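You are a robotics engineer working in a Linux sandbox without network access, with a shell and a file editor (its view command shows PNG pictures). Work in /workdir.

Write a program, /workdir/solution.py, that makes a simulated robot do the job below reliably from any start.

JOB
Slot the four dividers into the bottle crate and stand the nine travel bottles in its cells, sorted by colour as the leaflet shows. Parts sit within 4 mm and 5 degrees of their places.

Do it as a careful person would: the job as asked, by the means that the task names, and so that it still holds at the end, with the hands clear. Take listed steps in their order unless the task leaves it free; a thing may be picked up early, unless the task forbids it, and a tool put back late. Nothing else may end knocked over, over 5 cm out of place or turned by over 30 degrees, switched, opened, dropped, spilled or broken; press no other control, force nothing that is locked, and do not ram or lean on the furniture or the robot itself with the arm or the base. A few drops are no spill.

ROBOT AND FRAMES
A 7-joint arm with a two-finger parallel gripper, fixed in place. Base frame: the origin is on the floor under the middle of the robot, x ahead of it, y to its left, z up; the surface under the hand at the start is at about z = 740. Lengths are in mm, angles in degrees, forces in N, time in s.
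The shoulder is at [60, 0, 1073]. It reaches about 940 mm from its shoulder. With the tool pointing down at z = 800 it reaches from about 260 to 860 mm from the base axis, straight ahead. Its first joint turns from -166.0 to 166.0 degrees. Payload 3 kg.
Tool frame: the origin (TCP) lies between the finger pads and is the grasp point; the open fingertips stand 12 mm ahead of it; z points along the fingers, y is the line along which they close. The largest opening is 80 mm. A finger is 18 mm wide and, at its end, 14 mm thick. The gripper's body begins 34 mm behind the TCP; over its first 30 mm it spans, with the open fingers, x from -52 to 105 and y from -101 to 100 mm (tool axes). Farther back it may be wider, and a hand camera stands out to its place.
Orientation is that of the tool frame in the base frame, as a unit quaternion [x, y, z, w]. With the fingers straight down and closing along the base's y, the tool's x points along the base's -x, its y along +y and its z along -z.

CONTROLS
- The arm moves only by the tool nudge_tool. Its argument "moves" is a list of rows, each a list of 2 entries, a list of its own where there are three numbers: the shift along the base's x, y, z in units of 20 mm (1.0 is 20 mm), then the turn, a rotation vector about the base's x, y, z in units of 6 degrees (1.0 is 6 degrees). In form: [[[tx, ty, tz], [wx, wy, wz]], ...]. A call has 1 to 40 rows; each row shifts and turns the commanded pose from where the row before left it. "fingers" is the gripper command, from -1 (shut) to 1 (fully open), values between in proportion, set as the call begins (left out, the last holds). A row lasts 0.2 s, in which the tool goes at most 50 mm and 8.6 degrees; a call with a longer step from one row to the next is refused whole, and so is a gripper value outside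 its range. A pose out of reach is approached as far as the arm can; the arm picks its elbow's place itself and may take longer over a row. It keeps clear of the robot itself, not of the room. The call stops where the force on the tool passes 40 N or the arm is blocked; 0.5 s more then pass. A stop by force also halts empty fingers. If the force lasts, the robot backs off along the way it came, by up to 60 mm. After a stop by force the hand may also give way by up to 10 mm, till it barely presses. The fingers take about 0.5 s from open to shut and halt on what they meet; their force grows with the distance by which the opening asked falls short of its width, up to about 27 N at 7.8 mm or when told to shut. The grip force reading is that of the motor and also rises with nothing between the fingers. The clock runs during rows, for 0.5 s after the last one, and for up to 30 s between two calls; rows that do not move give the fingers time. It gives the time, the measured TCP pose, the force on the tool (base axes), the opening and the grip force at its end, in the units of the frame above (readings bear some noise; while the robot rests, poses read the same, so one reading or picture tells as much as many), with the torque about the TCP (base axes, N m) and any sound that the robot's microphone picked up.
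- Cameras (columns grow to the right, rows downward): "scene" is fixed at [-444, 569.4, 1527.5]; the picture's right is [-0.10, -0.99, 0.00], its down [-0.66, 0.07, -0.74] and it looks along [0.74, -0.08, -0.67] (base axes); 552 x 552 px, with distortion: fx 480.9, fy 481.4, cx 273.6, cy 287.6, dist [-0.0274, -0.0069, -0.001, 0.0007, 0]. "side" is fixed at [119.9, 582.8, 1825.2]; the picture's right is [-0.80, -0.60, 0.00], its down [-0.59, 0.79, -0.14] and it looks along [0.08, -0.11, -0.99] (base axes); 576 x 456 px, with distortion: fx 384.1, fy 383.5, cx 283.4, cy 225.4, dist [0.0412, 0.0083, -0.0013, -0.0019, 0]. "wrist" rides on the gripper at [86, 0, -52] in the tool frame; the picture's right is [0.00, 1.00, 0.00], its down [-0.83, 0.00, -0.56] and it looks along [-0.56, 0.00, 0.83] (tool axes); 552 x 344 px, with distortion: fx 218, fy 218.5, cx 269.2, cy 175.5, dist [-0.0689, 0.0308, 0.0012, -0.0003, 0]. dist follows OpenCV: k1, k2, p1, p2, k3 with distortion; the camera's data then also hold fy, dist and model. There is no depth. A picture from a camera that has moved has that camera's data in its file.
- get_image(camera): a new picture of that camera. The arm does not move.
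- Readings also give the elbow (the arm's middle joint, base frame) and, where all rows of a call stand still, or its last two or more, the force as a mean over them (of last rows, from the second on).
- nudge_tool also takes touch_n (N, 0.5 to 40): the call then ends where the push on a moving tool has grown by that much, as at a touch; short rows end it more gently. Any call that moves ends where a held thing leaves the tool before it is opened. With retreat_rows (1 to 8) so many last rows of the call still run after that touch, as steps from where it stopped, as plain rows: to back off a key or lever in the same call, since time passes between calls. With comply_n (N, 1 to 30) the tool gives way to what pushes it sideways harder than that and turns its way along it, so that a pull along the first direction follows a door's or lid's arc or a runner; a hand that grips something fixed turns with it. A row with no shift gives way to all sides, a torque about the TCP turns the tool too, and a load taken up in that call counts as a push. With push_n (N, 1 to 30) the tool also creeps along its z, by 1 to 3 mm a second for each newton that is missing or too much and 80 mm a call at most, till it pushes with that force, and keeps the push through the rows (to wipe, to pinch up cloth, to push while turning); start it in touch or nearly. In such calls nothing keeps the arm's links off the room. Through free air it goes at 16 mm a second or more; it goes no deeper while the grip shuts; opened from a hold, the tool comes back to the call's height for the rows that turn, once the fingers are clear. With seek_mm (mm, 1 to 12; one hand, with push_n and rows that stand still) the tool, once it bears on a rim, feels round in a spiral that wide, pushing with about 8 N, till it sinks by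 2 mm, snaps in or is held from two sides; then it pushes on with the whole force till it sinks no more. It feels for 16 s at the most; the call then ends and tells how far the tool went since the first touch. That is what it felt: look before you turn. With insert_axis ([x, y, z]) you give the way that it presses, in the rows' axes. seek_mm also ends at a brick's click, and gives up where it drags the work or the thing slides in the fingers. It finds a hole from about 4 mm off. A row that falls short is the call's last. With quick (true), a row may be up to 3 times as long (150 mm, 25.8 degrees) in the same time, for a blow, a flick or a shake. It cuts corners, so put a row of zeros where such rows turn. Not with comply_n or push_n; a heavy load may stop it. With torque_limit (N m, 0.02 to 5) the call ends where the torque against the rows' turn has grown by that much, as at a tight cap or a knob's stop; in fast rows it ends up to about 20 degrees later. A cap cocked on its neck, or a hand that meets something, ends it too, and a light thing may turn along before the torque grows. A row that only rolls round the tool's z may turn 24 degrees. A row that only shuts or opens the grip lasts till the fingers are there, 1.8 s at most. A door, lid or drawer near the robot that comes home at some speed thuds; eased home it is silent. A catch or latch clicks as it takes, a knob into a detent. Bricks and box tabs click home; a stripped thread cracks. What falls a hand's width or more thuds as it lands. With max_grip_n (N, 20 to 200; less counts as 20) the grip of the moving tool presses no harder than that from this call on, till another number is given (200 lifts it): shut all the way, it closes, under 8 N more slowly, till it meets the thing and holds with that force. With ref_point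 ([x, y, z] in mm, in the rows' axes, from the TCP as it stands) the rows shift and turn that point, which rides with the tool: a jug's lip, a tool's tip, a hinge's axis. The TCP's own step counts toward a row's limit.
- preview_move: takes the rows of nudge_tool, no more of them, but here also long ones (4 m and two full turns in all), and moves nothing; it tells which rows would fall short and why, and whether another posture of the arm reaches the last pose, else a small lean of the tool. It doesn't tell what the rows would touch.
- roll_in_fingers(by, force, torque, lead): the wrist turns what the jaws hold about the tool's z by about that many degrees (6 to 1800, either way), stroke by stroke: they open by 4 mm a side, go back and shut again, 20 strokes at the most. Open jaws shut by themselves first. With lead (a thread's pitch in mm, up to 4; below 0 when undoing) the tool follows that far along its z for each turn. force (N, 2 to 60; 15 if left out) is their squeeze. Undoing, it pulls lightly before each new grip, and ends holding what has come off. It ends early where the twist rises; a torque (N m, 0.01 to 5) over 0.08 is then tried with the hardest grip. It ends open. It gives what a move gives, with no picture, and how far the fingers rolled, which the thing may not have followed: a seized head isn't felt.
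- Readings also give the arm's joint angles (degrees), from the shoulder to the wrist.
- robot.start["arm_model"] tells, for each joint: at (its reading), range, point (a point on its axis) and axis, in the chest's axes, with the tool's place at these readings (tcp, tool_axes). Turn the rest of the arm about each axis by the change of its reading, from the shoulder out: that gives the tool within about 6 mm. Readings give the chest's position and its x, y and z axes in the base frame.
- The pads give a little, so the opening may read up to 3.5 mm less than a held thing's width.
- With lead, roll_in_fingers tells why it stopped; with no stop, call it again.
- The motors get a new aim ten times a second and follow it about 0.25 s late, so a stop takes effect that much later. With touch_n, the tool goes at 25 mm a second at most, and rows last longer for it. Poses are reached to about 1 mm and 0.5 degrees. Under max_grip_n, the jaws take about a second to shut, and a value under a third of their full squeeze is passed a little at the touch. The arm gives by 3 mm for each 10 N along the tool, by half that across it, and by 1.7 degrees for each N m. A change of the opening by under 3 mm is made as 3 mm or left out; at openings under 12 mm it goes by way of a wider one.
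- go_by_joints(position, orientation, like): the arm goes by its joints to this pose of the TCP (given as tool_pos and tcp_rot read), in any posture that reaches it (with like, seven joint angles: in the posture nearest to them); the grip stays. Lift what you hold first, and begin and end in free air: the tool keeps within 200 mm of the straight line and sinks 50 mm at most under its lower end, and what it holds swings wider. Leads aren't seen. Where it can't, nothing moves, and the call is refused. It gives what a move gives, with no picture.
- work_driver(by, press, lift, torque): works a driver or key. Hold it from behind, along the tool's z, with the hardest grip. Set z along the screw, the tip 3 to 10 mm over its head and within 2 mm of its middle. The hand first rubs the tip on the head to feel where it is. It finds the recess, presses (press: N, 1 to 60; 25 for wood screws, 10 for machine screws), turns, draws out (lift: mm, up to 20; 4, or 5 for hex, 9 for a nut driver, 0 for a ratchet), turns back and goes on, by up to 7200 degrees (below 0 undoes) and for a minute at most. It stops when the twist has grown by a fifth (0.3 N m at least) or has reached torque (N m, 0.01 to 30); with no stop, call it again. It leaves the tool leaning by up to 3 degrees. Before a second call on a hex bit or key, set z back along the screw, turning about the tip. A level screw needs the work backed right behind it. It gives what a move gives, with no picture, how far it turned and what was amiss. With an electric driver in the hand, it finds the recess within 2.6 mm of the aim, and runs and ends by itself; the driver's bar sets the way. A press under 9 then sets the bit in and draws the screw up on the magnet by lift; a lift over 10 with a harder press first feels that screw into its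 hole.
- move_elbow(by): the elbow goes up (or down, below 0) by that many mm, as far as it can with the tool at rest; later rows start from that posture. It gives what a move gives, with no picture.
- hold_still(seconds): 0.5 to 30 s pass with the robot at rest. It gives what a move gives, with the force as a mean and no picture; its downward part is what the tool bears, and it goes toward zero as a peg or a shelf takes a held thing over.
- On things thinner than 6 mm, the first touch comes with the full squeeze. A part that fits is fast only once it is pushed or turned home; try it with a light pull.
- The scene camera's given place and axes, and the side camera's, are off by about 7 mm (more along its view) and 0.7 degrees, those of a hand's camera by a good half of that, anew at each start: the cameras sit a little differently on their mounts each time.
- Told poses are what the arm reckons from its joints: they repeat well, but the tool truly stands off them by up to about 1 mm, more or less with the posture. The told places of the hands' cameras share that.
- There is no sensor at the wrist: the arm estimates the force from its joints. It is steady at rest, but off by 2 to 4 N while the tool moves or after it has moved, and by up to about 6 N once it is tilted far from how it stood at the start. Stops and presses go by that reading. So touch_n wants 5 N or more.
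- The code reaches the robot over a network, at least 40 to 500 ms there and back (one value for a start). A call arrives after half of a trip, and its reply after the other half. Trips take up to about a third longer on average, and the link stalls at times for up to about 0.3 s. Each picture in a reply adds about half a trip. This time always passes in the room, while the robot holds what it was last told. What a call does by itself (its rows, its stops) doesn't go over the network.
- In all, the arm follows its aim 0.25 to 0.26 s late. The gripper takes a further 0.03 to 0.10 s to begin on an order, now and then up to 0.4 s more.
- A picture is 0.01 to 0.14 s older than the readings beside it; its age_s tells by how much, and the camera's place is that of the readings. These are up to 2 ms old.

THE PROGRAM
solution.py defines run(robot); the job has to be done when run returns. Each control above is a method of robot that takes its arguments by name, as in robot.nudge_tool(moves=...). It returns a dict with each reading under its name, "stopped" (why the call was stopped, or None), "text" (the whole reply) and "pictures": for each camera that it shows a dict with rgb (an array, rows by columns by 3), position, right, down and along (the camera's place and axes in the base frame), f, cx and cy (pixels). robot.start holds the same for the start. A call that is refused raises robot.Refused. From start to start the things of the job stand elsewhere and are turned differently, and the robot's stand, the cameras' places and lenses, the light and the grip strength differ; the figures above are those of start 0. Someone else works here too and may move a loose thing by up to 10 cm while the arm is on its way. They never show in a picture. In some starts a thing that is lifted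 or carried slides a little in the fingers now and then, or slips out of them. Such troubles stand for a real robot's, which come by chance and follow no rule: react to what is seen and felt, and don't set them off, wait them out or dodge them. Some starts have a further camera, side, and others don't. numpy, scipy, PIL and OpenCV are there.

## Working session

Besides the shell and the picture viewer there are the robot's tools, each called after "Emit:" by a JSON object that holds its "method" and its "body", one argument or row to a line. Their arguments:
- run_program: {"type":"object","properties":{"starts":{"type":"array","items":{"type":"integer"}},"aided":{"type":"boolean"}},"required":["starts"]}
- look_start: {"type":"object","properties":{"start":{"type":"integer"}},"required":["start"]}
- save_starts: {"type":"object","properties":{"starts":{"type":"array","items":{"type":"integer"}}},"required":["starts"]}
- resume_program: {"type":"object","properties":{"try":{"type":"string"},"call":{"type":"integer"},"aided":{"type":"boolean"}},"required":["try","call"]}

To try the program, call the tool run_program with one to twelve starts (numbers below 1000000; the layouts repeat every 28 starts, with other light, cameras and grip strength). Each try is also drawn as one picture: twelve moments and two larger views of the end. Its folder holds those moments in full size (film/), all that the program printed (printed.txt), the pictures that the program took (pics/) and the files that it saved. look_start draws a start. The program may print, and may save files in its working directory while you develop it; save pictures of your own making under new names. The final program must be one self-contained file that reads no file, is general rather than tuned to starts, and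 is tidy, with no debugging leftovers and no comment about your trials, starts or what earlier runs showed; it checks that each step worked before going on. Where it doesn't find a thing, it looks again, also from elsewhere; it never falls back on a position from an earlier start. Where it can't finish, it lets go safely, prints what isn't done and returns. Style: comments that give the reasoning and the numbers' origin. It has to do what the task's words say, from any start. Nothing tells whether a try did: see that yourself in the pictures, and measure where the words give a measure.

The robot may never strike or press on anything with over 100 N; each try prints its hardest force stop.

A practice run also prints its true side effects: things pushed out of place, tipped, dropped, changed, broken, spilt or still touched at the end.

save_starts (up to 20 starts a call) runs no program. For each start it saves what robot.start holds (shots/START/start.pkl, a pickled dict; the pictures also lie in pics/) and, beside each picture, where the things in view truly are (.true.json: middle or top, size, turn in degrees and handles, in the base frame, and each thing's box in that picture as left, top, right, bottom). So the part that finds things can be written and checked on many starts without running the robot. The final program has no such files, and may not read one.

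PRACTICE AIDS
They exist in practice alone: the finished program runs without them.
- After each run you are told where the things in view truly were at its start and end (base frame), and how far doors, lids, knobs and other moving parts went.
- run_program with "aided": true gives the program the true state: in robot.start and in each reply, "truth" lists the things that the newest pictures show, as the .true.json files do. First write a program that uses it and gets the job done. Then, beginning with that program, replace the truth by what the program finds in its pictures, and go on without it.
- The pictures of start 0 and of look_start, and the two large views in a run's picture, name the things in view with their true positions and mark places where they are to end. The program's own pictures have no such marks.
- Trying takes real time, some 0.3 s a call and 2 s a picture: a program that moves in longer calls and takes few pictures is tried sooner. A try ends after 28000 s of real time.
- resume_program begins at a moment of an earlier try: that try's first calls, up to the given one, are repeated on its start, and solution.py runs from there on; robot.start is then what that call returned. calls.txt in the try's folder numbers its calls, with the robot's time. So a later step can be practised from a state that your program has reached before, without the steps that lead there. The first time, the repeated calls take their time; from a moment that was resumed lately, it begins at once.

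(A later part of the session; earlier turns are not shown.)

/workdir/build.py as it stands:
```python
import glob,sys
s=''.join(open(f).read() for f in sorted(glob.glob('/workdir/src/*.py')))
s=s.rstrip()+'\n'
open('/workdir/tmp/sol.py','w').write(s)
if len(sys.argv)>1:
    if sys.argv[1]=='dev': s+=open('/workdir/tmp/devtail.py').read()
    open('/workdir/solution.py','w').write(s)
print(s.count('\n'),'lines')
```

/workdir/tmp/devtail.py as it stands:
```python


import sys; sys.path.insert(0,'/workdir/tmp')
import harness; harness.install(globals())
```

```bash
cd /workdir && cat src/60_plan.py
```

```text
# ---------------------------------------------------------------------------- planning a move

CARRY = 320.0        # the TCP's height over the table on the way: a held bottle then clears standing ones by 50 mm
FAR = 760.0          # how far from the shoulder the wrist can be at that height
BACK_OFF = 60.0      # the fingers come and go along their own axis for this far
STEEPEST = 52.0      # a tool that leans more brings the arm's wrist down to the table
RELEASE = 6.0        # by this much the fingers open wider than a part to let it go
DEPTH = 22.0         # a part reaches this far past the TCP: 12 mm short of the housing, and safe if it slides

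# The tool's pose in a part's frame as the fingers close (`frame`) and once they hold it (`held`).
Grip = namedtuple("Grip", "cost frame held width")
# The pose in which a part is let go, `drop` mm over where it comes to rest; `place` if that is one of PLACES.
Goal = namedtuple("Goal", "cost frame drop place", defaults=(1.5, None))
Move = namedtuple("Move", "cost part grip opening goal")


@functools.lru_cache(maxsize=None)
def divider_grips(kind):
    """Grips on the upper edge, best where the camera just sees the near end, 79 mm from the TCP.

    The others serve where a divider stands at the end of the arm's reach: off its middle, with
    the tool leaning along it or even a little across it.
    """
    divider, grips = Divider(np.eye(4), kind), []
    for side, along, lean, depth in itertools.product((0, 180), (0, 25, -25, 45, -45, 65, -65), (0, 10, -10, 20, -20), (DEPTH, 10)):
        x = max(0.0, divider.half - 79) + along
        spot = turn(Z, side) @ shift(x=-x, z=-depth)
        held = spot @ turn(Y, 180 + lean)
        if abs(x) < divider.half - 15 and Hand(held, 20).distance(divider.skin).min() > 5:
            cost = abs(along) / 15 + abs(lean) / 5 + (DEPTH - depth) / 4
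            grips += [Grip(cost + abs(skew), spot @ turn(X, skew) @ turn(Y, 180 + lean), held, Divider.THICKNESS)
                      for skew in (0, 3, -3, 6, -6, 9, -9, 12, -12)]
    return grips


@functools.lru_cache(maxsize=None)
def edge_grips(kind):
    """Grips across the 70 mm of a divider that lies too flat for a finger to get behind it.

    They end with the fingertips just over the lower of its edges; the rest of the way is felt.
    """
    half, grips = Divider.LENGTHS[kind] / 2, []
    for side, roll, along, skew, lean in lattice((90, -90), (0, 180), np.linspace(-1, 1, 9), range(-15, 16, 5), (0, 8, -8, 16, -16)):
        spot = shift(along * (half - 9), 0, -Divider.HEIGHT / 2) @ turn(X, side + skew) @ turn(Y, lean) @ turn(Z, roll)
        frame = spot @ shift(z=Divider.HEIGHT / 2 * abs(np.sin(np.radians(skew))) - 13.5)
        grips.append(Grip(2 * abs(along) + abs(skew) / 8 + abs(lean) / 8, frame, frame, Divider.HEIGHT))
    return grips


@functools.lru_cache(maxsize=None)
def bottle_grips():
    """Grips across either side, from over the cap to square on, in which the housing clears the bottle.

    No finger fits between two bottles in the crate, but one does in the gap that four of them leave at
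    their corners. So there are grips across the corners too, which friction keeps from turning.
    """
    bottle, grips = Bottle(np.eye(4), None), []
    leans = (0, 15, -15, 30, -30, 45, -45, 60, -60, 75, -75, 90, -90, 110, -110, 130, -130)
    square = lattice((0, 90, 180, 270), leans, (12, DEPTH, 32, 45, 66, 95, 110), (0, 5, 9))
    diagonal = lattice(np.add.outer((90, 270), both(33.5)).ravel(), (0, 8, -8, 16, -16), (12, DEPTH), [0])
    for roll, lean, depth, back in np.vstack([square, diagonal]):
        frame = shift(z=Bottle.HALF - depth) @ turn(Z, roll) @ turn(Y, 180 + lean) @ shift(z=-back)
        width = np.ptp(bottle.parts[0].corners @ frame[:3, 1])
        # The pads should lie well on the bottle, best on its flat sides, and its weight should not twist it in them.
        lever = abs(np.sin(np.radians(lean)) * (Bottle.HALF - depth))
        cost = (depth < DEPTH) + (back / 6) ** 2 + lever / 50 + (roll % 180 > 0) / 4 + 1.5 * (roll % 90 > 0)
        if Hand(frame, width + 8).distance(bottle.skin).min() > 3:
            grips.append(Grip(cost, frame, frame, width))
    return grips


def grips_for(part):
    """All grips on a part. A fallen bottle may also be taken askew: it turns square in the closing fingers."""
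    if isinstance(part, Divider):
        return divider_grips(part.kind) + ([] if part.stands else edge_grips(part.kind))
    if part.stands:
        return bottle_grips()
    return [grip._replace(cost=grip.cost + abs(twist) / 12, frame=turn(Z, twist) @ grip.frame)
            for twist in (0, 6, -6, 12, -12, 24, -24) for grip in bottle_grips() if np.abs(grip.frame[:2, 1]).max() > 0.99]


def presses_for(part):
    """Grips of no width: the shut fingers press on top of a part, to drag it; best near its middle."""
    skin, spine, presses = part.skin, apply(part.frame, part.SPINE), []
    for spot in spine:
        top = skin[np.linalg.norm((skin - spot)[:, :2], axis=1) < 16, 2].max()
        for yaw, lean in lattice(heading(spine[1] - spine[0]) + np.arange(0, 360, 30), (0, 20, -20)):
            frame = inverse(part.frame) @ pointing_down((*spot[:2], top), yaw, lean) @ shift(z=-15)
            presses.append(Grip(np.linalg.norm(spot - spine[0]) / 30, frame, frame, 0.0))
    return presses


def tool_lean(frame):
    return 180 - tilt_of(frame)


def poses_along(path):
    """Poses close together on straight lines through the given ones."""
    yield path[0]
    for start, end in zip(path, path[1:]):
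        distance, angle = gap_between(start, end)
        count = int(max(distance / 20, angle / 10)) + 1
        yield from (stepped(start, step_between(start, end) * (index + 1) / count) for index in range(count))


class Room:
    """What the hand, the arm and a held part have to keep clear of.

    A plan leaves margins that a `tight` room gives away when it is checked after a closer look.
    """

    AMPLE = 25.0

    def __init__(self, model, table, things, tight=False):
        self.model, self.table, self.things = model, table, things
        self.margin, self.slack = (0.5, model.SLACK) if tight else (2.5, 0.0)
        self.skins = [thing.skin for thing in things]
        self.boxes = np.array([(skin.min(0) - self.AMPLE, skin.max(0) + self.AMPLE) for skin in self.skins])
        self.is_ground = np.array([thing.GROUND for thing in things] + [True])

    def gaps(self, body):
        """The body's distance from each thing, up to AMPLE, and last from the table."""
        points = body.skin
        low, high = points.min(0), points.max(0)
        gaps = np.r_[np.full(len(self.things), self.AMPLE), low[2] - self.table.height]
        for index in np.flatnonzero(np.all((self.boxes[:, 0] < high) & (self.boxes[:, 1] > low), axis=1)):
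            skin, (start, end) = self.skins[index], self.boxes[index]
            own = points[np.all((points > start) & (points < end), axis=1)]
            other = skin[np.all((skin > low - self.AMPLE) & (skin < high + self.AMPLE), axis=1)]
            gaps[index] = min(self.things[index].distance(own).min(initial=self.AMPLE),
                              body.distance(other).min(initial=self.AMPLE))
        return gaps

    def clears(self, body, path, least):
        """Whether the body keeps the given distances all along a path."""
        return all(np.all(self.gaps(body.at(frame)) >= least) for frame in poses_along(path))

    def over(self, frame):
        """The pose raised to carrying height. A level tool is turned down, or its housing would reach to the leaflet."""
        if tool_lean(frame) > STEEPEST + self.model.SLACK:
            frame = stepped(frame, np.r_[0, 0, 0, (tool_lean(frame) - 35) * unit(np.cross(Z, frame[:3, 2]))])
        return self.model.drawn_in(frame, self.table.height + CARRY, FAR)

    def beside(self, frame):
        """A pose at carrying height from which the camera sees the sides of what the fingers point at."""
        poses = (self.over(frame @ shift(y=side)) for side in (80, -80))
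        return next((aside for aside in poses if self.reaches([aside])), self.over(frame))

    def empty_way(self, tool):
        """The way out from a grip with open fingers; the way in is the same."""
        clear = tool @ shift(z=-BACK_OFF)
        return [tool, clear, self.over(clear)]

    def laden_way(self, tool):
        """The way up with a part, straight up for more than a divider's height; the way down is the same."""
        return [tool, shift(z=90) @ tool, self.over(tool)]

    def reaches(self, way):
        """Whether the arm can come down the way with room for its links."""
        joints = None
        for frame in reversed(way):
            joints = self.model.solve(frame, joints, self.slack)
            if joints is None:
                return False
            balls = self.model.links(joints)
            gaps = [thing.distance(balls).min() for thing in self.things] + [balls[:, 2].min() - self.table.height]
            if min(gaps) < self.model.LINK_RADIUS - self.slack:
                return False
        return True

    def admits(self, part, tool, opening, extra=0.0):
        """Whether the part can be taken from its pose, or left in it, by the tool in that pose; or be pressed on, with no opening."""
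        least = np.where(self.is_ground, min(2.0, self.margin), self.margin + extra)
        hand = Hand(tool, opening)
        ways = [self.empty_way(tool), self.laden_way(tool)]
        if np.any(self.gaps(hand) < least) or not all(map(self.reaches, ways)):
            return False
        carried = [frame @ inverse(tool) @ part.frame for frame in ways[1]]
        return all(self.clears(hand, way, least) for way in ways) and (not opening or self.frees(part, carried, least))

    def frees(self, part, path, least):
        """A part may touch things where it rests; it only must not come closer to them along the path."""
        return self.clears(part, path, np.minimum(least, self.gaps(part) - 1.5))

    def can_leave(self, part, grip, goal):
        """Whether a part that is held in this way can be left at the goal."""
        tool, there = goal.frame @ grip.held, part.at(goal.frame)
        if grip.width:
            free = goal.place and isinstance(part, Divider) or self.gaps(there).min() > -2     # the shapes lack slots
        else:
            free = self.clears(Hand(tool, 0), [part.frame @ grip.frame, tool], self.margin)
        return free and tool_lean(tool) < STEEPEST + self.slack and self.admits(there, tool, grip.width and grip.width + RELEASE)

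    def allows(self, move):
        return (self.admits(move.part, move.part.frame @ move.grip.frame, move.opening)
                and self.can_leave(move.part, move.grip, move.goal))

    def shortcut(self, part, grip, start, end):
        """A low way with a held part between two tool poses, so that it would not fall far; None if there is none."""
        for height in (45, 90):
            ends = [self.model.solve(shift(z=height) @ tool, slack=self.slack) for tool in (start, end)]
            if all(joints is not None for joints in ends):
                way = self.model.arc(*ends)
                if (self.clears(Hand(start, grip.width), way, 12) and self.reaches(way)
                        and self.clears(part, [frame @ inverse(grip.held) for frame in way], 12)):
                    return way
        return None

    def free_spots(self, near, count=12):
        """Spots on the bare table with room round them, in easy reach and near a point, as (cost, x, y, azimuth)."""
        spots = lattice(*(np.arange(low, high, 20.0) for low, high in zip(self.table.low, self.table.high)))
        room = self.table.inset(spots)
        for thing, skin in zip(self.things, self.skins):
            outline = cv2.convexHull(skin[:, :2].astype(np.float32))
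            # A board is no hindrance to the hand, and a fallen divider will need room for all of it.
            extra = 20 if isinstance(thing, Board) else -70 if isinstance(thing, Divider) and not thing.stands else 0
            gap = np.array([-cv2.pointPolygonTest(outline, tuple(spot), True) for spot in spots])
            room = np.minimum(room, np.where(gap > 35, gap + extra, gap))
        out = spots - self.model.shoulder[:2]
        costs = np.abs(np.linalg.norm(out, axis=1) - 550) / 120 + np.linalg.norm(spots - near[:2], axis=1) / 200
        costs = np.where(room > 45, costs - np.minimum(room, 120) / 30, np.inf)
        chosen = []
        while len(chosen) < count and np.isfinite(costs.min()):
            best = costs.argmin()
            chosen.append((costs[best], *spots[best], heading(out[best])))
            costs[np.linalg.norm(spots - spots[best], axis=1) < 55] = np.inf
        return chosen

    def standing_goals(self, part, spots):
        height = self.table.height + part.STANDING + 1.5
        return [Goal(cost, upright(x, y, height, azimuth + yaw))
                for cost, x, y, azimuth in spots for yaw in range(0, 360, 45)]

    def lying_goals(self, spots):
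        """Poses on a side or an edge, best with the cap toward the robot, where a leaning tool can take it."""
        goals = []
        for (cost, x, y, azimuth), yaw, roll in itertools.product(spots, range(-120, 121, 30), range(0, 360, 90)):
            height = self.table.height + (Bottle.THICKNESS if roll % 180 else Bottle.WIDTH) / 2 + 1.5
            frame = upright(x, y, height, azimuth + yaw) @ turn(Y, -90) @ turn(Z, roll)
            ends = apply(frame, lattice([0], [0], both(Bottle.HALF)))
            if self.table.inset(ends).min() > 25 and self.gaps(Bottle(frame, None))[:-1].min() > 6:
                goals.append(Goal(cost + abs(yaw) / 90, frame))
        return goals

    def cap_goals(self):
        """Poses for a divider flat on the cap of a standing bottle, best one with room round it."""
        goals = []
        for bottle in (thing for thing in self.things if isinstance(thing, Bottle) and thing.stands):
            room = min(thing.distance(bottle.position) for thing in self.things if thing is not bottle and not thing.GROUND)
            top = shift(*bottle.position) @ shift(z=Bottle.HALF + Divider.THICKNESS / 2 + 1.5)
            goals += [Goal(-min(room, 150) / 40, top @ turn(Z, yaw) @ turn(X, side) @ shift(z=Divider.HEIGHT / 2))
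                      for yaw, side in lattice(range(0, 360, 30), (90, -90))]
        return goals

    def room_round(self, part):
        """How far from a part's middle the nearest high thing is, seen from above; the housing needs no more than 120 mm."""
        middle = part.skin.mean(0)
        return min(120, *(np.linalg.norm((skin - middle)[:, :2], axis=1).min()
                          for skin, low in zip(self.skins, self.is_ground) if not low))

    def dragging_goals(self, part):
        """Poses to which a part can slide in a straight line, best with room round them."""
        goals, inset = [], min(10, self.table.inset(part.skin).min() - 2)
        for distance, direction in lattice((30, 50, 90, 140, 200, 270), range(0, 360, 10)):
            moved = part.at(shift(*(distance * turn(Z, direction)[:3, 0])) @ part.frame)
            if self.table.inset(moved.skin).min() > inset and self.frees(part, [part.frame, moved.frame], self.margin):
                goals.append(Goal(distance / 100 - self.room_round(moved) / 20, moved.frame, 0.0))
        return goals

    def opening_for(self, part, grip):
        """How wide the fingers can come down round the part, with what cost. Wide is better, and so is room beside them."""
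        tool = part.frame @ grip.frame
        if not grip.width:
            return (0 if self.admits(part, tool, 0) else np.inf), 0.0
        span = 2 * np.abs(apply(inverse(tool), part.skin)[:, 1]).max() if isinstance(part, Bottle) else grip.width
        for cost, (spare, extra) in enumerate(((18, 4.5), (9, 0))):
            opening = min(span + spare, Hand.WIDEST)
            if self.admits(part, tool, opening, extra):
                return cost, opening
        return np.inf, None

    def plan(self, part, grips, goals, then=None, effort=3000):
        """The best move of the part to one of the goals; None if so many checks find none.

        `then`, if given, tells for a goal whether the job can go on from there.
        """
        steepest = 100 if isinstance(part, Divider) else STEEPEST     # a divider may lie high on a bottle's cap
        grips = [grip for grip in grips if tool_lean(part.frame @ grip.frame) < steepest]
        if not grips or not goals:
            return None
        first = np.array([tool_lean(part.frame @ grip.frame) for grip in grips])
        last = np.degrees(np.arccos(np.clip(-np.array([grip.held[:3, 2] for grip in grips])
                                            @ np.array([goal.frame[2, :3] for goal in goals]).T, -1, 1)))
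        costs = np.add.outer([grip.cost for grip in grips] + (first / 40) ** 2, [goal.cost for goal in goals])
        costs = np.where(last < STEEPEST, costs + (last / 40) ** 2, np.inf)
        openings = {}
        while effort > 0 and np.isfinite(costs.min()):
            i, j = np.unravel_index(costs.argmin(), costs.shape)
            if i not in openings:
                extra, openings[i] = self.opening_for(part, grips[i])
                costs[i] += extra
            elif not self.can_leave(part, grips[i], goals[j]):
                costs[i, j], effort = np.inf, effort - 1
            elif then and not then(goals[j]):
                costs[:, j], effort = np.inf, effort - 100
            else:
                return Move(costs[i, j], part, grips[i], openings[i], goals[j])
        return None


class Planner:
    """Chooses the next move."""

    def __init__(self, model, world):
        self.model, self.world = model, world
        self.failures = []          # the part's position and the grip in each move that failed, to try another next
        self.parked = set()         # bottles that were stood on a free spot

    def room(self, *but, tight=False):
        return Room(self.model, self.world.table, self.world.things(*but), tight)

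    def grips_on(self, part):
        failed = Counter(frame.tobytes() for position, frame in self.failures if np.linalg.norm(position - part.position) < 20)
        return [grip._replace(cost=grip.cost + 4 * failed[grip.frame.tobytes()]) for grip in grips_for(part)]

    def place_goals(self, place):
        """A part may go in either way round. Where the fingers cannot follow it all the way, it slides down the rest."""
        frame = self.world.crate.place(*place)
        return [Goal(drop / 8, shift(z=drop) @ frame @ turn(Z, yaw), drop, place)
                for drop in (0.5, 4, 8, 12, 16, 22, 28, 34, 39) for yaw in (0, 180)]

    def plan_aside(self, bottle, ignored=()):
        """Stand a bottle on a free spot or, if the tool cannot lean that far for it, lay it down better."""
        room, grips = self.room(bottle, *ignored), self.grips_on(bottle)
        spots = (self.room() if bottle.stands else self.room(bottle)).free_spots(bottle.position)
        standing = room.standing_goals(bottle, spots)
        return room.plan(bottle, grips, standing) or room.plan(
            bottle, grips, room.lying_goals(spots),
            then=lambda goal: room.plan(bottle.at(goal.frame), bottle_grips(), standing, effort=200))

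    def plan_onto_cap(self, divider, place, ignored=()):
        """Lay a fallen divider on a bottle's cap, where the hand has room to take it by its faces."""
        room, goals = self.room(divider, *ignored), self.place_goals(place)[:2]
        plain = [grip for grip in divider_grips(divider.kind) if grip.cost <= 3]
        return room.plan(divider, self.grips_on(divider), room.cap_goals(), effort=10000,
                         then=lambda goal: room.plan(divider.at(goal.frame), plain, goals))

    def can_span(self, divider, *ignored):
        """Whether the hand can get at a fallen divider's edges."""
        room = self.room(divider, *ignored)
        tools = (divider.frame @ grip.frame for grip in edge_grips(divider.kind) if grip.cost < 3)
        return any(tool_lean(tool) < STEEPEST and room.admits(divider, tool, Hand.WIDEST) for tool in tools)

    def plan_room(self, divider, within):
        """Stand the bottle that is nearest to a fallen divider on a free spot: it is then out of the way, and its cap is free."""
        gaps = {part: divider.distance(part.skin).min() for part in self.world.loose if isinstance(part, Bottle)}
        bottles = sorted((bottle for bottle in gaps if gaps[bottle] < within and bottle not in self.parked), key=gaps.get)
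        return next(filter(None, map(self.plan_aside, bottles)), None)

    def plan_drag(self, part, will_do):
        """Drag a fallen part to a pose of which `will_do`, given a copy of it there, approves.

        The fingers press only over the bare table: a board or the crate would go with them.
        """
        room = self.room(part)
        presses = [press for press in presses_for(part) if self.world.is_bare((part.frame @ press.frame)[:3, 3])]
        if not presses or abs(tilt_of(part.frame) - 90) > 50:
            return None
        return room.plan(part, presses, room.dragging_goals(part), then=lambda goal: will_do(part.at(goal.frame)))

    def detours(self, part, place):
        """Plans, some of them None, that bring a part within the hand's reach; the least disturbing come first."""
        loose, placed = ([bottle for bottle in group if isinstance(bottle, Bottle)]
                         for group in (self.world.loose, self.world.placed.values()))
        if isinstance(part, Bottle):
            yield self.plan_past(part, place, loose)
            yield self.plan_drag(part, lambda moved: self.plan_aside(moved, [part]))
            yield placed and self.plan_past(part, place, loose + placed)
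        else:
            yield self.can_span(part) and self.plan_room(part, np.inf)
            yield self.plan_past(part, place, loose)
            yield self.plan_drag(part, lambda moved: self.can_span(moved, part))
            yield self.plan_room(part, 110)
            room_round = self.room(part).room_round
            yield self.plan_drag(part, lambda moved: room_round(moved) > room_round(part) + 5)

    def plan_toward(self, part, place, ignored=()):
        """A move that takes the part to the place, or else is a step on the way there."""
        move = None
        if place[0] == part.kind and (part.stands or isinstance(part, Divider)):
            move = self.room(part, *ignored).plan(part, self.grips_on(part), self.place_goals(place))
        if move or part in self.parked:
            return move
        move = self.plan_aside(part, ignored) if isinstance(part, Bottle) else self.plan_onto_cap(part, place, ignored)
        return move and move._replace(cost=move.cost + 100)

    def plan_past(self, part, place, movable):
        """A move that takes away one of the movable bottles that are in the part's way."""
        movable = [bottle for bottle in movable if bottle is not part]
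        move = movable and self.plan_toward(part, place, movable)
        for bottle in movable if move else ():
            if not self.room(part, *(other for other in movable if other is not bottle)).allows(move):
                aside = self.plan_aside(bottle)
                if aside:
                    return aside
        return None

    def choose(self, place):
        """The next move toward filling the place; None if there is none."""
        world = self.world
        bottles = [part for part in world.loose if isinstance(part, Bottle)]
        wanted = [part for part in world.loose if part.kind == place[0]]
        standing, fallen = ([part for part in wanted if part.stands == stands] for stands in (True, False))
        # The housing reaches 101 mm to the sides: a fallen bottle nearer to the crate is best fetched before that fills.
        urgent = [bottle for bottle in bottles if not bottle.stands and world.crate.distance(bottle.skin).min() < 110]
        urgent += [bottle for bottle in bottles if bottle.stands and world.in_crate(bottle)]     # before it is hemmed in
        # Else a fallen part is easier to get at once the others are gone, but on the crate it is in their way.
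        urgent += [part for part in fallen if isinstance(part, Divider) and world.crate.distance(part.skin).min() < 5]
        for parts in (urgent, standing, fallen):
            moves = list(filter(None, (self.plan_toward(part, place) for part in parts)))
            if moves:
                # Parts at the ends of the reach allow few grips, so they go first, while the crate has room for any.
                return min(moves, key=lambda move: move.cost - self.model.strain(move.part.position) / 40)
            for moves in itertools.zip_longest(*(self.detours(part, place) for part in parts)):
                if any(moves):
                    return next(filter(None, moves))
        return None

    def goal_for_held(self, place):
        """Where the held part can go, as it now lies in the fingers: the place, if any, or else a free spot."""
        part, room = self.world.held, self.room(tight=True)
        goals = self.place_goals(place) if place and place[0] == part.kind else []
        spots = room.free_spots(part.position)
        goals += room.standing_goals(part, spots) + (room.lying_goals(spots) if isinstance(part, Bottle) else [])
        return next((goal for goal in goals if room.can_leave(part, self.world.grip, goal)), None)
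```

```bash
cd /workdir && cat src/80_job.py; cat tmp/sm.py
```

```text
# ---------------------------------------------------------------------------- the job

# For lowering a part: how far over its seat it first meets something, by how much its foot may
# then be off along and across it, and where to try next (x, y, yaw) if it lands on a rim.
Entry = namedtuple("Entry", "height play search")
GROOVE_SEARCH = ((0, 0, 0), *lattice([0], both(0.8), [0]), *lattice(both(1.2), (0, 0.8, -0.8), [0]),
                 *lattice([0], [0], both(0.5)), *lattice([0], both(1.6), [0]), *lattice(both(2.4), [0], [0]))
CELL_SEARCH = ((0, 0, 0), (0, 0, 0), (3, 0, 0), (-3, 0, 0), (0, 2.5, 0), (0, -2.5, 0))
ENTRIES = {"long": Entry(Crate.HEIGHT - Crate.FLOOR, (0.5, 0.4), GROOVE_SEARCH),    # grooves leave 0.7 mm a side
           "short": Entry(Divider.HEIGHT, (0.5, 0.4), GROOVE_SEARCH),
           **dict.fromkeys(COLOURS, Entry(Divider.HEIGHT, (1.5, 1.5), CELL_SEARCH))}    # cells leave 3 mm a side


class Job:
    """Looks, plans one move, makes it and checks it, till all places are filled."""

    STEPS = 60          # the job takes 13 moves, and up to 4 more for each fallen bottle
    OFF_CENTRE = 2.9    # the job's 4 mm, less twice the error of the measurement

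    def __init__(self, robot):
        self.arm, self.world = Arm(robot), World()
        self.planner = Planner(self.arm.model, self.world)
        self.scout = Scout(self.arm, self.world, self.planner)
        self.sure = False           # whether the world is known well enough to plan in it
        self.reseated = Counter()   # by place

    def refit(self, part, views):
        """Follow a resting part over the table. A few views do not tell its height and tilt well."""
        screens, racked = self.world.screens(part), isinstance(part, Divider) and part.stands
        freedom, about = (IN_RACK, None) if racked else (RESTING, pose(part.position))
        fit(part, views, screens, freedom, (12, 8, 5, 3, 2), about)
        still_there = fit(part.at(part.frame), views[-1:], screens, freedom, (2,), about) > 0.5
        if not still_there or racked and divider_quality(part, views, screens) < 0.2:
            raise Trouble(f"the {part.name} is no longer where it was")
        if part in self.world.loose:
            self.world.settle(part)

    def approach(self, move):
        """Look from aside, look from near and bring the fingers to the part. Tells whether the plan held on those looks."""
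        world, arm, scout, part, grip = self.world, self.arm, self.scout, move.part, move.grip
        room, views = self.planner.room(part, tight=True), []
        scout.go_over(room.beside(room.empty_way(part.frame @ grip.frame)[1]))
        arm.set_fingers(move.opening)
        for stage in (1, 0):
            views.append(scout.look())
            world.watch(views[-1])
            self.refit(part, views)
            way = room.empty_way(part.frame @ grip.frame)
            if not room.admits(part, way[0], move.opening):
                return False
            arm.move(way[stage + 1])
            scout.way_out = way[stage + 1:]
            # A fingertip may find the ground, or a rack's rail, a little early.
            if not arm.feel(way[stage]) and gap_between(arm.tool, way[0])[0] > 6:
                raise Trouble(f"the hand met something on its way to the {part.name}")
        return True

    def drag(self, move):
        arm = self.arm
        if arm.feel(shift(z=-12) @ arm.aim):
            raise Trouble(f"the fingers did not find the {move.part.name}")
        arm.attempt(shift(*(move.goal.frame[:3, 3] - move.part.position)) @ arm.aim, pace=0.15, push_n=arm.TOUCH)
        self.scout.way_out = [shift(z=BACK_OFF) @ arm.aim]
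        self.world.remove(move.part)
        self.sure = False

    def pick(self, move):
        world, arm, part, grip = self.world, self.arm, move.part, move.grip
        # A divider's edges are 3 mm thick, so the fingertips go 8 mm past them or else press on what it lies on.
        if grip.width == Divider.HEIGHT and not arm.feel(arm.aim @ shift(z=8)):
            arm.attempt(*[arm.aim] * 4, push_n=arm.TOUCH)
        arm.grip()
        if not (arm.holding and grip.width - 7 < arm.opening < grip.width + 4):
            arm.set_fingers(move.opening)
            raise Trouble(f"the fingers missed the {part.name}")
        # The pads centre the part between them; along them it stays as the tool's real pose has met it.
        off = inverse(part.frame @ grip.frame) @ arm.tool
        held = grip.held @ shift(x=off[0, 3], z=off[2, 3]) @ turn(Y, rotation_vector(off)[1])
        if isinstance(part, Divider) and part.stands and world.on_board(part):
            world.racks.append(Rack(part))
        world.remove(part)
        world.held, world.grip = part, grip._replace(held=held)
        self.planner.parked.discard(part)
        self.scout.way_out = self.planner.room().laden_way(arm.aim)[1:]
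        arm.move(shift(z=25) @ arm.aim, pace=0.1)

    def aim_held(self, frame):
        """The pose to command so that the held part comes to a frame, allowing for the arm's present error."""
        return frame @ self.world.grip.held @ inverse(self.arm.tool) @ self.arm.aim

    def set_aside(self, goal):
        """Carry the held part to a free spot, low over the table if there is a way, and set it down by feel."""
        world, arm, scout, part = self.world, self.arm, self.scout, self.world.held
        room, tool = self.planner.room(tight=True), goal.frame @ world.grip.held
        shortcut = scout.way_out and room.shortcut(part, world.grip, shift(z=-25) @ arm.aim, tool)
        if shortcut:
            scout.way_out = []
            arm.move(shortcut[0], pace=0.3)
            for frame in shortcut[:0:-4][::-1]:
                arm.travel(frame)
        else:
            scout.go_over(room.over(tool))
        scout.way_out = room.laden_way(tool)[1:]
        world.watch(scout.look())
        way = [tool] if shortcut else [scout.way_out[0], tool]
        if not arm.feel(*way) and gap_between(arm.tool, tool)[0] > 30:      # it may have slid down a little
            raise Trouble(f"the {part.name} met something on its way down")

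    def carry(self, goal):
        """Bring the held part over its place; gives the goal, revised for how the part then lies in the fingers."""
        world, scout, part = self.world, self.scout, self.world.held
        scout.go_over(self.planner.room().over(goal.frame @ world.grip.held))
        view = scout.look_at_held()
        world.watch(view)
        if not world.follow_crate([view]) and view.sees(world.crate.rim)[1].mean() > 0.2:
            world.doubt(world.crate, "the crate")
        room = self.planner.room(tight=True)
        for other in self.planner.place_goals(goal.place):
            if gap_between(other.frame, goal.frame)[1] < 90 and room.can_leave(part, world.grip, other):
                scout.way_out = room.laden_way(other.frame @ world.grip.held)[1:]
                self.arm.move(scout.way_out[-1])
                return other
        raise Trouble(f"the {part.name} has shifted in the fingers")

    def lower(self, goal):
        """Bring the held part down into its place, steering by pictures that show both it and the crate.

        The camera's errors then cancel. Where the part lands on a rim, it is lifted and tried a little to the side.
        """
        world, arm, part = self.world, self.arm, self.world.held
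        entry, in_crate = ENTRIES[part.kind], inverse(world.crate.frame) @ goal.frame
        hover = entry.height + 6 - goal.drop

        def target(height, offset=(0, 0, 0)):
            return shift(z=height) @ world.crate.frame @ in_crate @ upright(*offset[:2], 0, offset[2])

        def look():
            world.follow_crate([self.scout.look_at_held()])     # where bottles hide the crate, it stays as it was seen

        if not arm.feel(*(target(height) @ world.grip.held for height in (90, hover + 12))):
            raise Trouble(f"the {part.name} met something on its way down")
        # A touch turns a divider that is held far from its middle, so it is not tried for long.
        for offset in entry.search[:3 if abs(world.grip.held[0, 3]) > 30 else None]:
            for _ in range(4):
                arm.settle(self.aim_held(target(hover, offset)))
                look()
                off = apply(inverse(target(hover, offset)) @ part.frame, part.foot) - part.foot
                if np.all(np.abs(off[:, :2]) < entry.play):
                    break
            seat = self.aim_held(target(0, offset))
            if arm.feel(seat) or gap_between(arm.tool, seat)[0] < 3:
                return
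            look()      # it may have slid down in the fingers, and be home already
            if part.position[2] < target(3)[2, 3]:
                return
            arm.move(shift(z=target(hover + 4)[2, 3] - part.position[2]) @ arm.aim, pace=0.3)
        raise Trouble(f"the {part.name} did not go down into its place")

    def release(self):
        world, arm, part = self.world, self.arm, self.world.held
        arm.set_fingers(world.grip.width + RELEASE)
        world.held = None
        world.loose.append(part)
        self.scout.way_out = self.planner.room().empty_way(arm.aim)[1:]
        arm.attempt(self.scout.way_out.pop(0), pace=0.3)

    def check_centring(self, places, views):
        """A cell has more play than the job allows: a bottle that stands too far to one side is to be set in again."""
        world = self.world
        for place in places:
            if place[0] in COLOURS and self.reseated[place] < 2:
                part, frame = world.placed[place], world.measure(place, views)
                if gap_between(frame, part.frame)[0] > self.OFF_CENTRE:
                    self.reseated[place] += 1
                    world.remove(part)
                    world.loose.append(part.at(frame))

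    def check(self, part, goal):
        """See from near, and from higher up and aside, that a part has stayed where it was let go."""
        world, arm, scout = self.world, self.arm, self.scout
        part.frame = shift(z=-goal.drop) @ goal.frame
        arm.set_fingers(60)
        views = [scout.look()]
        scout.way_out.append(self.planner.room(tight=True).beside(scout.way_out[-1]))
        scout.rise()
        views.append(scout.look())
        # Edge-on, pictures hardly tell a divider's height; the hand does, if it has followed it all the way down.
        freedom = SEATED if isinstance(part, Divider) and goal.drop < 1 else IN_PLACE
        if fit(part, views, world.screens(part), freedom, (10, 6, 4, 3, 2)) < 0.3:
            raise Trouble(f"the {part.name} has not stayed where it was put")
        world.settle(part)
        if goal.place in world.placed:
            world.follow_crate(views)
            self.check_centring([goal.place], views)
        elif goal.place:
            raise Trouble(f"the {part.name} does not sit in its place")
        elif part.stands:
            self.planner.parked.add(part)

    def put(self, goal):
        part = self.world.held
        if goal.place:
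            goal = self.carry(goal)
            self.lower(goal)
        else:
            self.set_aside(goal)
        self.release()
        self.check(part, goal)

    def make(self, move):
        self.planner.failures.append((move.part.position, move.grip.frame))
        try:
            if not self.approach(move):
                return
            if not move.grip.width:
                return self.drag(move)
            self.pick(move)
        except Trouble:
            self.world.remove(move.part)    # it is searched for afresh, as it may have been seen wrongly
            raise
        self.put(move.goal)
        self.planner.failures.pop()

    def let_go(self):
        """Set the held part down by feel on a free spot, however it lies in the fingers."""
        _, x, y, azimuth = self.planner.room().free_spots(self.arm.tool[:3, 3])[0]
        over = pointing_down((x, y, self.world.table.height + CARRY), azimuth)
        self.scout.go_over(over)
        self.arm.feel(shift(z=20 - CARRY) @ over)
        self.world.held.frame = self.arm.tool @ inverse(self.world.grip.held)
        self.release()

    def level_held(self, goal):
        """Stand the held divider on the table, where it settles level between the loosened fingers, and grip it anew."""
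        arm, part = self.arm, self.world.held
        self.set_aside(goal)
        arm.set_fingers(12)
        part.frame = shift(z=-goal.drop) @ goal.frame
        grips = [grip for grip in divider_grips(part.kind) if grip.cost == 0]
        grip = min(grips, key=lambda grip: gap_between(arm.tool, part.frame @ grip.frame)[1])
        arm.move(part.frame @ grip.frame, pace=0.15)
        self.pick(Move(0, part, grip, 12, goal))

    def go_on_with_held(self, place, setbacks):
        """After a setback, try the place again: a divider once it is levelled. A bottle is then put aside, to be gripped anew."""
        divider = isinstance(self.world.held, Divider)
        goal = setbacks <= 4 and self.planner.goal_for_held(place if setbacks <= 2 and not divider else None)
        if goal and divider:
            self.level_held(goal)
            goal = self.planner.goal_for_held(place)
        if not goal or divider and not goal.place:
            self.let_go()
            raise Trouble("a part had to be set down")
        self.put(goal)

    def inspect(self):
        """A close look at the bottles in the crate; tells whether all places are then well filled."""
        world, filled = self.world, len(self.world.placed)
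        views = self.scout.look_at_crate(((0, 25), (-60, 0), (60, 15)), CARRY - 40)
        world.follow_crate(views)
        world.review(views)
        if len(world.placed) < filled:
            raise Trouble("a bottle is not seen in its place")
        self.check_centring(list(world.placed), views)
        return not world.undone()

    def reorient(self):
        """Survey the table. A bottle that is found to have fallen into its cell may stand anywhere in it."""
        world, undone = self.world, self.world.undone()
        self.scout.survey()
        self.sure = True
        if not world.held and any(place in world.placed and place[0] in COLOURS for place in undone):
            self.inspect()

    def work(self):
        world, setbacks = self.world, 0
        fruitless = Counter()       # by kind: how often no move was found
        for _ in range(self.STEPS):
            try:
                if not self.sure:
                    self.reorient()
                if not world.undone() and self.inspect():
                    return
                # A bottle that cannot be had may come to light once the others are out of the way.
                place = min(world.undone(), key=lambda place: place[0] in COLOURS and fruitless[place[0]] // 2)
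                if fruitless[place[0]] >= 4:
                    return
                if world.held:
                    self.go_on_with_held(place, setbacks)
                    continue
                move, setbacks = self.planner.choose(place), 0
                if not move:
                    fruitless[place[0]] += 1
                    raise Trouble(f"no way was found to fetch a {place[0]} part")
                self.make(move)
            except (Trouble, self.arm.robot.Refused) as trouble:
                print(f"Looking again: {trouble}.")
                self.sure, setbacks = False, setbacks + 1
                if not self.arm.holding:
                    world.held = None
                if setbacks > 8:
                    return

    def finish(self):
        """Leave the hand empty and clear of everything."""
        try:
            if self.world.held:
                self.let_go()
            self.scout.rise()
        except (Trouble, self.arm.robot.Refused) as trouble:
            print(f"The hand could not be cleared: {trouble}.")


def run(robot):
    job = Job(robot)
    job.work()
    job.finish()
    if job.world.undone():
        print("Not in place:", ", ".join(kind + (" divider" if kind in DIVIDERS else " bottle") for kind, _ in job.world.undone()))
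"""compact summary of runs: one token per move, troubles spelled out"""
import sys,re,glob
for pat in sys.argv[1:]:
  for d in sorted(glob.glob('/workdir/runs/'+pat+'*')):
    out=[]; cells={}
    for l in open(d+'/trace.txt'):
        c=re.search(r' c(\d+) ',l); c=c and c.group(1)
        if ' MOVE ' in l:
            m=re.search(r"\) (\w+) \[.*?\] tilt (\d+) grip .* w (\d+) .*lean (\S+) -> (None|\('\w+', (-?\d)\)).*tilt (\d+) d(\d+)",l)
            k,t,w,le,pl,row,t2,dr=m.groups()
            out.append('%s%s%s%s%s'%(k[0],row if row else '~' if w=='0' else '*' if int(t2)<8 else '_','x' if 44<int(w)<51 else 'E' if w=='70' else '','(t%s)'%t if int(t)>8 else '','d'+dr if int(dr)>2 else ''))
        elif 'NOMOVE' in l: out.append('NOMOVE')
        elif 'PRINT' in l and 'no way was' not in l and 'injected' not in l: out.append('\n     c%s[%s]'%(c,l.split('PRINT ')[1].replace('Looking again: ','').replace('is no longer where it was','GONE').replace('the part slipped out of the fingers','SLIP').strip()[:70]))
        elif 'surveyed' in l:
            m=re.search(r'to v(\d+) (\{.*?\}).*boards (\d) (\w+) (.*)',l); out.append('<v%s%s%s%s%s>'%(m[1],m[2].replace('{}',''),'' if m[3]=='2' else ' b'+m[3],'' if m[4]=='True' else ' NOLEAF',re.sub(r"[()'\[\], ]|ink|eal|range",'',m[5]).join('  ').rstrip()))
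        elif 'refused' in l: out.append('REFUSED')
        elif '! nudge' in l: out.append('!' if 'TOUCH' in l else '\n     c%s!!%s'%(c,l.split('nudge_tool')[1][:50]))
        elif '! go_by' in l: out.append('!!go')
        elif ' held ' in l:
            v=[float(x) for x in re.search(r'd \[(.*?)\]',l)[1].split()]
            if max(map(abs,v[:3]))>4 or max(map(abs,v[3:]))>4: out.append('slid(c%s %.0f,%.0f,r%.0f,%.0f)'%(c,v[0],v[2],v[4],v[5]))
        elif 'CELL' in l:
            m=re.search(r"CELL \('(\w)\w+', (-?\d)\) \((\S+),(\S+)\) yaw (\S+)",l); cells[m[1]+m[2]]=((float(m[3])**2+float(m[4])**2)**.5,abs(float(m[5])))
        elif 'Traceback' in l: out.append('CRASH')
        elif ' END' in l: out.append('END %ss'%l.split()[0])
    print(d.split('/')[-1],' '.join(out),'| off %.1f yaw %.1f'%tuple(max(v[i] for v in cells.values()) for i in (0,1)) if cells else '')
```

```bash
cd /workdir && mv tmp/INJECT tmp/INJECT.off && python3 build.py dev && cat tmp/harness.py | head -120
```

```text
2336 lines
"""dev instrumentation: logs to trace.txt, saves views"""
import time,pickle,traceback,numpy as np,cv2,os
np.set_printoptions(precision=2,suppress=True,linewidth=200)
def install(G):
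    Job,Arm,World,Scout,Planner=G['Job'],G['Arm'],G['World'],G['Scout'],G['Planner']; S=dict(t0=time.time(),truth=[],n=0,t=0,job=None,views=[],call=0)
    out=open('trace.txt','w')
    def log(*a): print('%4d %4d c%d'%(time.time()-S['t0'],S['t'],S['call']),*a,file=out,flush=True)
    G['log']=log
    def err(th):
        D=isinstance(th,G['Divider']); name='crate' if isinstance(th,G['Crate']) else getattr(th,'kind',None)
        c=G['apply'](th.frame,(0,0,-35 if D else 27 if name=='crate' else 0))
        T=[t for t in S['truth'] if name and name in t['name']]
        s='%s@%s tilt%.1f'%(name,c.round(1),G['tilt_of'](th.frame))
        if T:
            t=min(T,key=lambda t:np.linalg.norm(c-t['centre']))
            s+=' err%s yaw%.1f ttilt%s'%(((c-t['centre'])@th.frame[:3,:3]).round(1),G['wrap'](G['heading'](th.frame[:3,0])-t['yaw'],180),t['tilt'])
        return s
    class R:
        def __init__(s,r): s.r=r; s.start=r.start; s.Refused=r.Refused
        def __getattr__(s,k):
            f=getattr(s.r,k)
            def g(**kw):
                S['call']+=1
                try: x=f(**kw)
                except s.r.Refused as e: log('   ! refused',k,str(e)[:80],{a:np.round(b,2) for a,b in kw.items() if a!='moves'},S.get('joints')); raise
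                S['t']=x.get('t',S['t']); S['joints']=x.get('joint angles')
                if k=='get_image': S['truth']=x.get('truth',[]); S['pic']=x['pictures']['wrist']
                elif x.get('stopped') or any('reach' in kk or 'sound' in kk for kk in x): log('   !',k,(x.get('stopped') or '').replace('the force on the tool changed by as much as was asked','TOUCH').split(';')[0],[ (kk,x[kk]) for kk in x if 'reach' in kk or 'sound' in kk],x['tool_pos'],x['wrist_force'],x['ft_torque'],x['finger_gap'])
                return x
            return g
    def wrapm(cls,name,before=None,after=None):
        f=getattr(cls,name)
        def g(self,*a,**k):
            if before: before(self,*a,**k)
            r=f(self,*a,**k)
            if after: after(self,r,*a,**k)
            return r
        setattr(cls,name,g)
    def after_look(j,v,*a,**k):
        v.raw=S['pic']['rgb']; v.n=S['n']; S['n']+=1; S['last']=v
        pickle.dump(dict(pic=S['pic'],tool=j.arm.tool,opening=j.arm.opening,truth=S['truth'],lens=j.world.lens.__dict__,
             things=[(type(t).__name__,getattr(t,'kind',None),t.frame) for t in j.world.things()],
             table=j.world.table and (j.world.table.outline.corners,j.world.table.height),held=j.world.held and (type(j.world.held).__name__,j.world.held.kind,j.world.held.frame)),open('v%03d.pkl'%v.n,'wb'))
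    wrapm(Scout,'look',after=after_look)
    wrapm(Scout,'survey',lambda j:log('survey from v%d'%S['n']),lambda j,r:log('surveyed to v%d'%S['n'],dict(+j.world.missing()),np.round(j.azimuths),'table %.1f'%j.world.table.height,'boards',len(j.world.boards),bool(j.world.leaflet),[(p.kind,round(G['tilt_of'](p.frame))) for p in j.world.loose if G['tilt_of'](p.frame)>5]))
    def pm(j,m,place):
        if not m: return log('NOMOVE',place)
        t=m.part.frame@m.grip.frame; u=m.goal.frame@m.grip.held
        log('MOVE',place,m.part.kind,m.part.position.round(),'tilt %d'%G['tilt_of'](m.part.frame),'grip',m.grip.frame[:3,3].round(),'w %d'%m.grip.width,'open %d'%m.opening,'lean %d/%d'%(G['tool_lean'](t),G['tool_lean'](u)),'->',m.goal.place,m.goal.frame[:3,3].round(),'tilt %d'%G['tilt_of'](m.goal.frame),'d%d'%m.goal.drop)
    wrapm(Planner,'choose',after=pm)
    f0=G['fit']
    def fit(th,views,*a,**k):
        b=th.frame; r=f0(th,views,*a,**k)
        if S.get('quiet'): S['shares'].append(r)
        if 0<len(views)<=3 and hasattr(views[-1],'n') and not S.get('quiet'):
            d=G['inverse'](b)@th.frame
            log('   fit v%d'%views[-1].n,'%.2f'%r,'d',np.r_[d[:3,3],G['rotation_vector'](d)].round(1),err(th))
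        return r
    G['fit']=fit
    def lb(j): S['quiet']=True; S['h0']=j.world.grip.held
    def la(j,r):
        S['quiet']=False; d=j.world.grip.held; d=G['inverse'](d)@S['h0']
        log('   held v%d'%r.n,'%.2f/%d'%(max(S['shares']),len(S['shares'])),'d',np.r_[d[:3,3],G['rotation_vector'](d)].round(1),err(j.world.held)); S['shares']=[]
    wrapm(Scout,'look_at_held',lb,la); S['shares']=[]
    wrapm(G['Room'],'shortcut',after=lambda s,r,*a:log('   shortcut',r and len(r)))
    def fin(a,r,reply,target):
        if not r and not reply['stopped']: log('   SHORT',G['gap_between'](a.tool,target),reply['joint angles'],reply['text'][:400].replace('\n',' | '))
    wrapm(Arm,'finish',after=fin)
    wrapm(Arm,'grip',after=lambda a,r:log('   grip',a.opening,a.force))
    wrapm(Arm,'set_fingers',after=lambda a,r,o:None)
    def am(w,r,place,views):
        F=w.crate.place(*place); T=[t for t in S['truth'] if 'travel' in t['name']]; C=[t for t in S['truth'] if 'crate' in t['name']]; e=''
        if T and C:
            t=min(T,key=lambda t:np.linalg.norm(F[:3,3]-t['centre'])); Fc=G['upright'](*C[0]['centre'],C[0]['yaw']+(0 if abs(G['wrap'](C[0]['yaw']-G['heading'](F[:3,0])))<90 else 180))
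            p=G['apply'](G['inverse'](Fc),t['centre']); e='true(%.1f,%.1f) yaw %.1f'%(G['wrap'](p[0],61),G['wrap'](p[1],40),G['wrap'](t['yaw']-C[0]['yaw'],180))
        d=G['inverse'](F)@r; log('   CELL',place,'(%.1f,%.1f) yaw %.1f'%(d[0,3],d[1,3],G['heading'](d[:3,0])),e)
    wrapm(World,'measure',after=am)
    run0=G['run']; pr=print
    def myprint(*a): S['quiet']=False; S['shares']=[]; log('PRINT',*a)
    G['print']=myprint
    def run(robot):
        try: run0(R(robot))
        except BaseException: log(traceback.format_exc()); raise
        log('END')
    G['run']=run
    # practice only: let dividers fall on purpose, to have scenes for the recovery
    if os.path.exists('/workdir/tmp/INJECT'):
        cfg=eval(open('/workdir/tmp/INJECT').read()); carry0=Job.carry; choose0=Planner.choose; N=dict(n=0)
        def carry(j,goal):
            if 'rng' not in N: N['rng']=np.random.default_rng(int(abs(j.world.crate.position[0])*1000))
            part=j.world.held; N['n']+=1
            if isinstance(part,G['Divider']) and N['n'] in cfg['which']:
                f=N['rng'].choice(cfg['f']); j.scout.rise(); a=j.arm.joints; b=j.arm.model.solve(j.planner.room().over(goal.frame@j.world.grip.held),slack=5)
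                j.arm.travel(j.arm.model.chain(a+f*(b-a))[0]@G['shift'](z=float(N['rng'].uniform(0,cfg['low'])))); log('PRINT INJECT %.2f'%f)
                j.arm.set_fingers(20); raise G['Trouble']('injected')
            return carry0(j,goal)
        class Done(BaseException): pass
        Job.STEPS=24
        def choose(p,place):
            if place[0] not in G['DIVIDERS']: raise Done
            return choose0(p,place)
        Job.carry=carry; Planner.choose=choose; work0=Job.work
        def work(j):
            try: work0(j)
            except Done: pass
        Job.work=work
```

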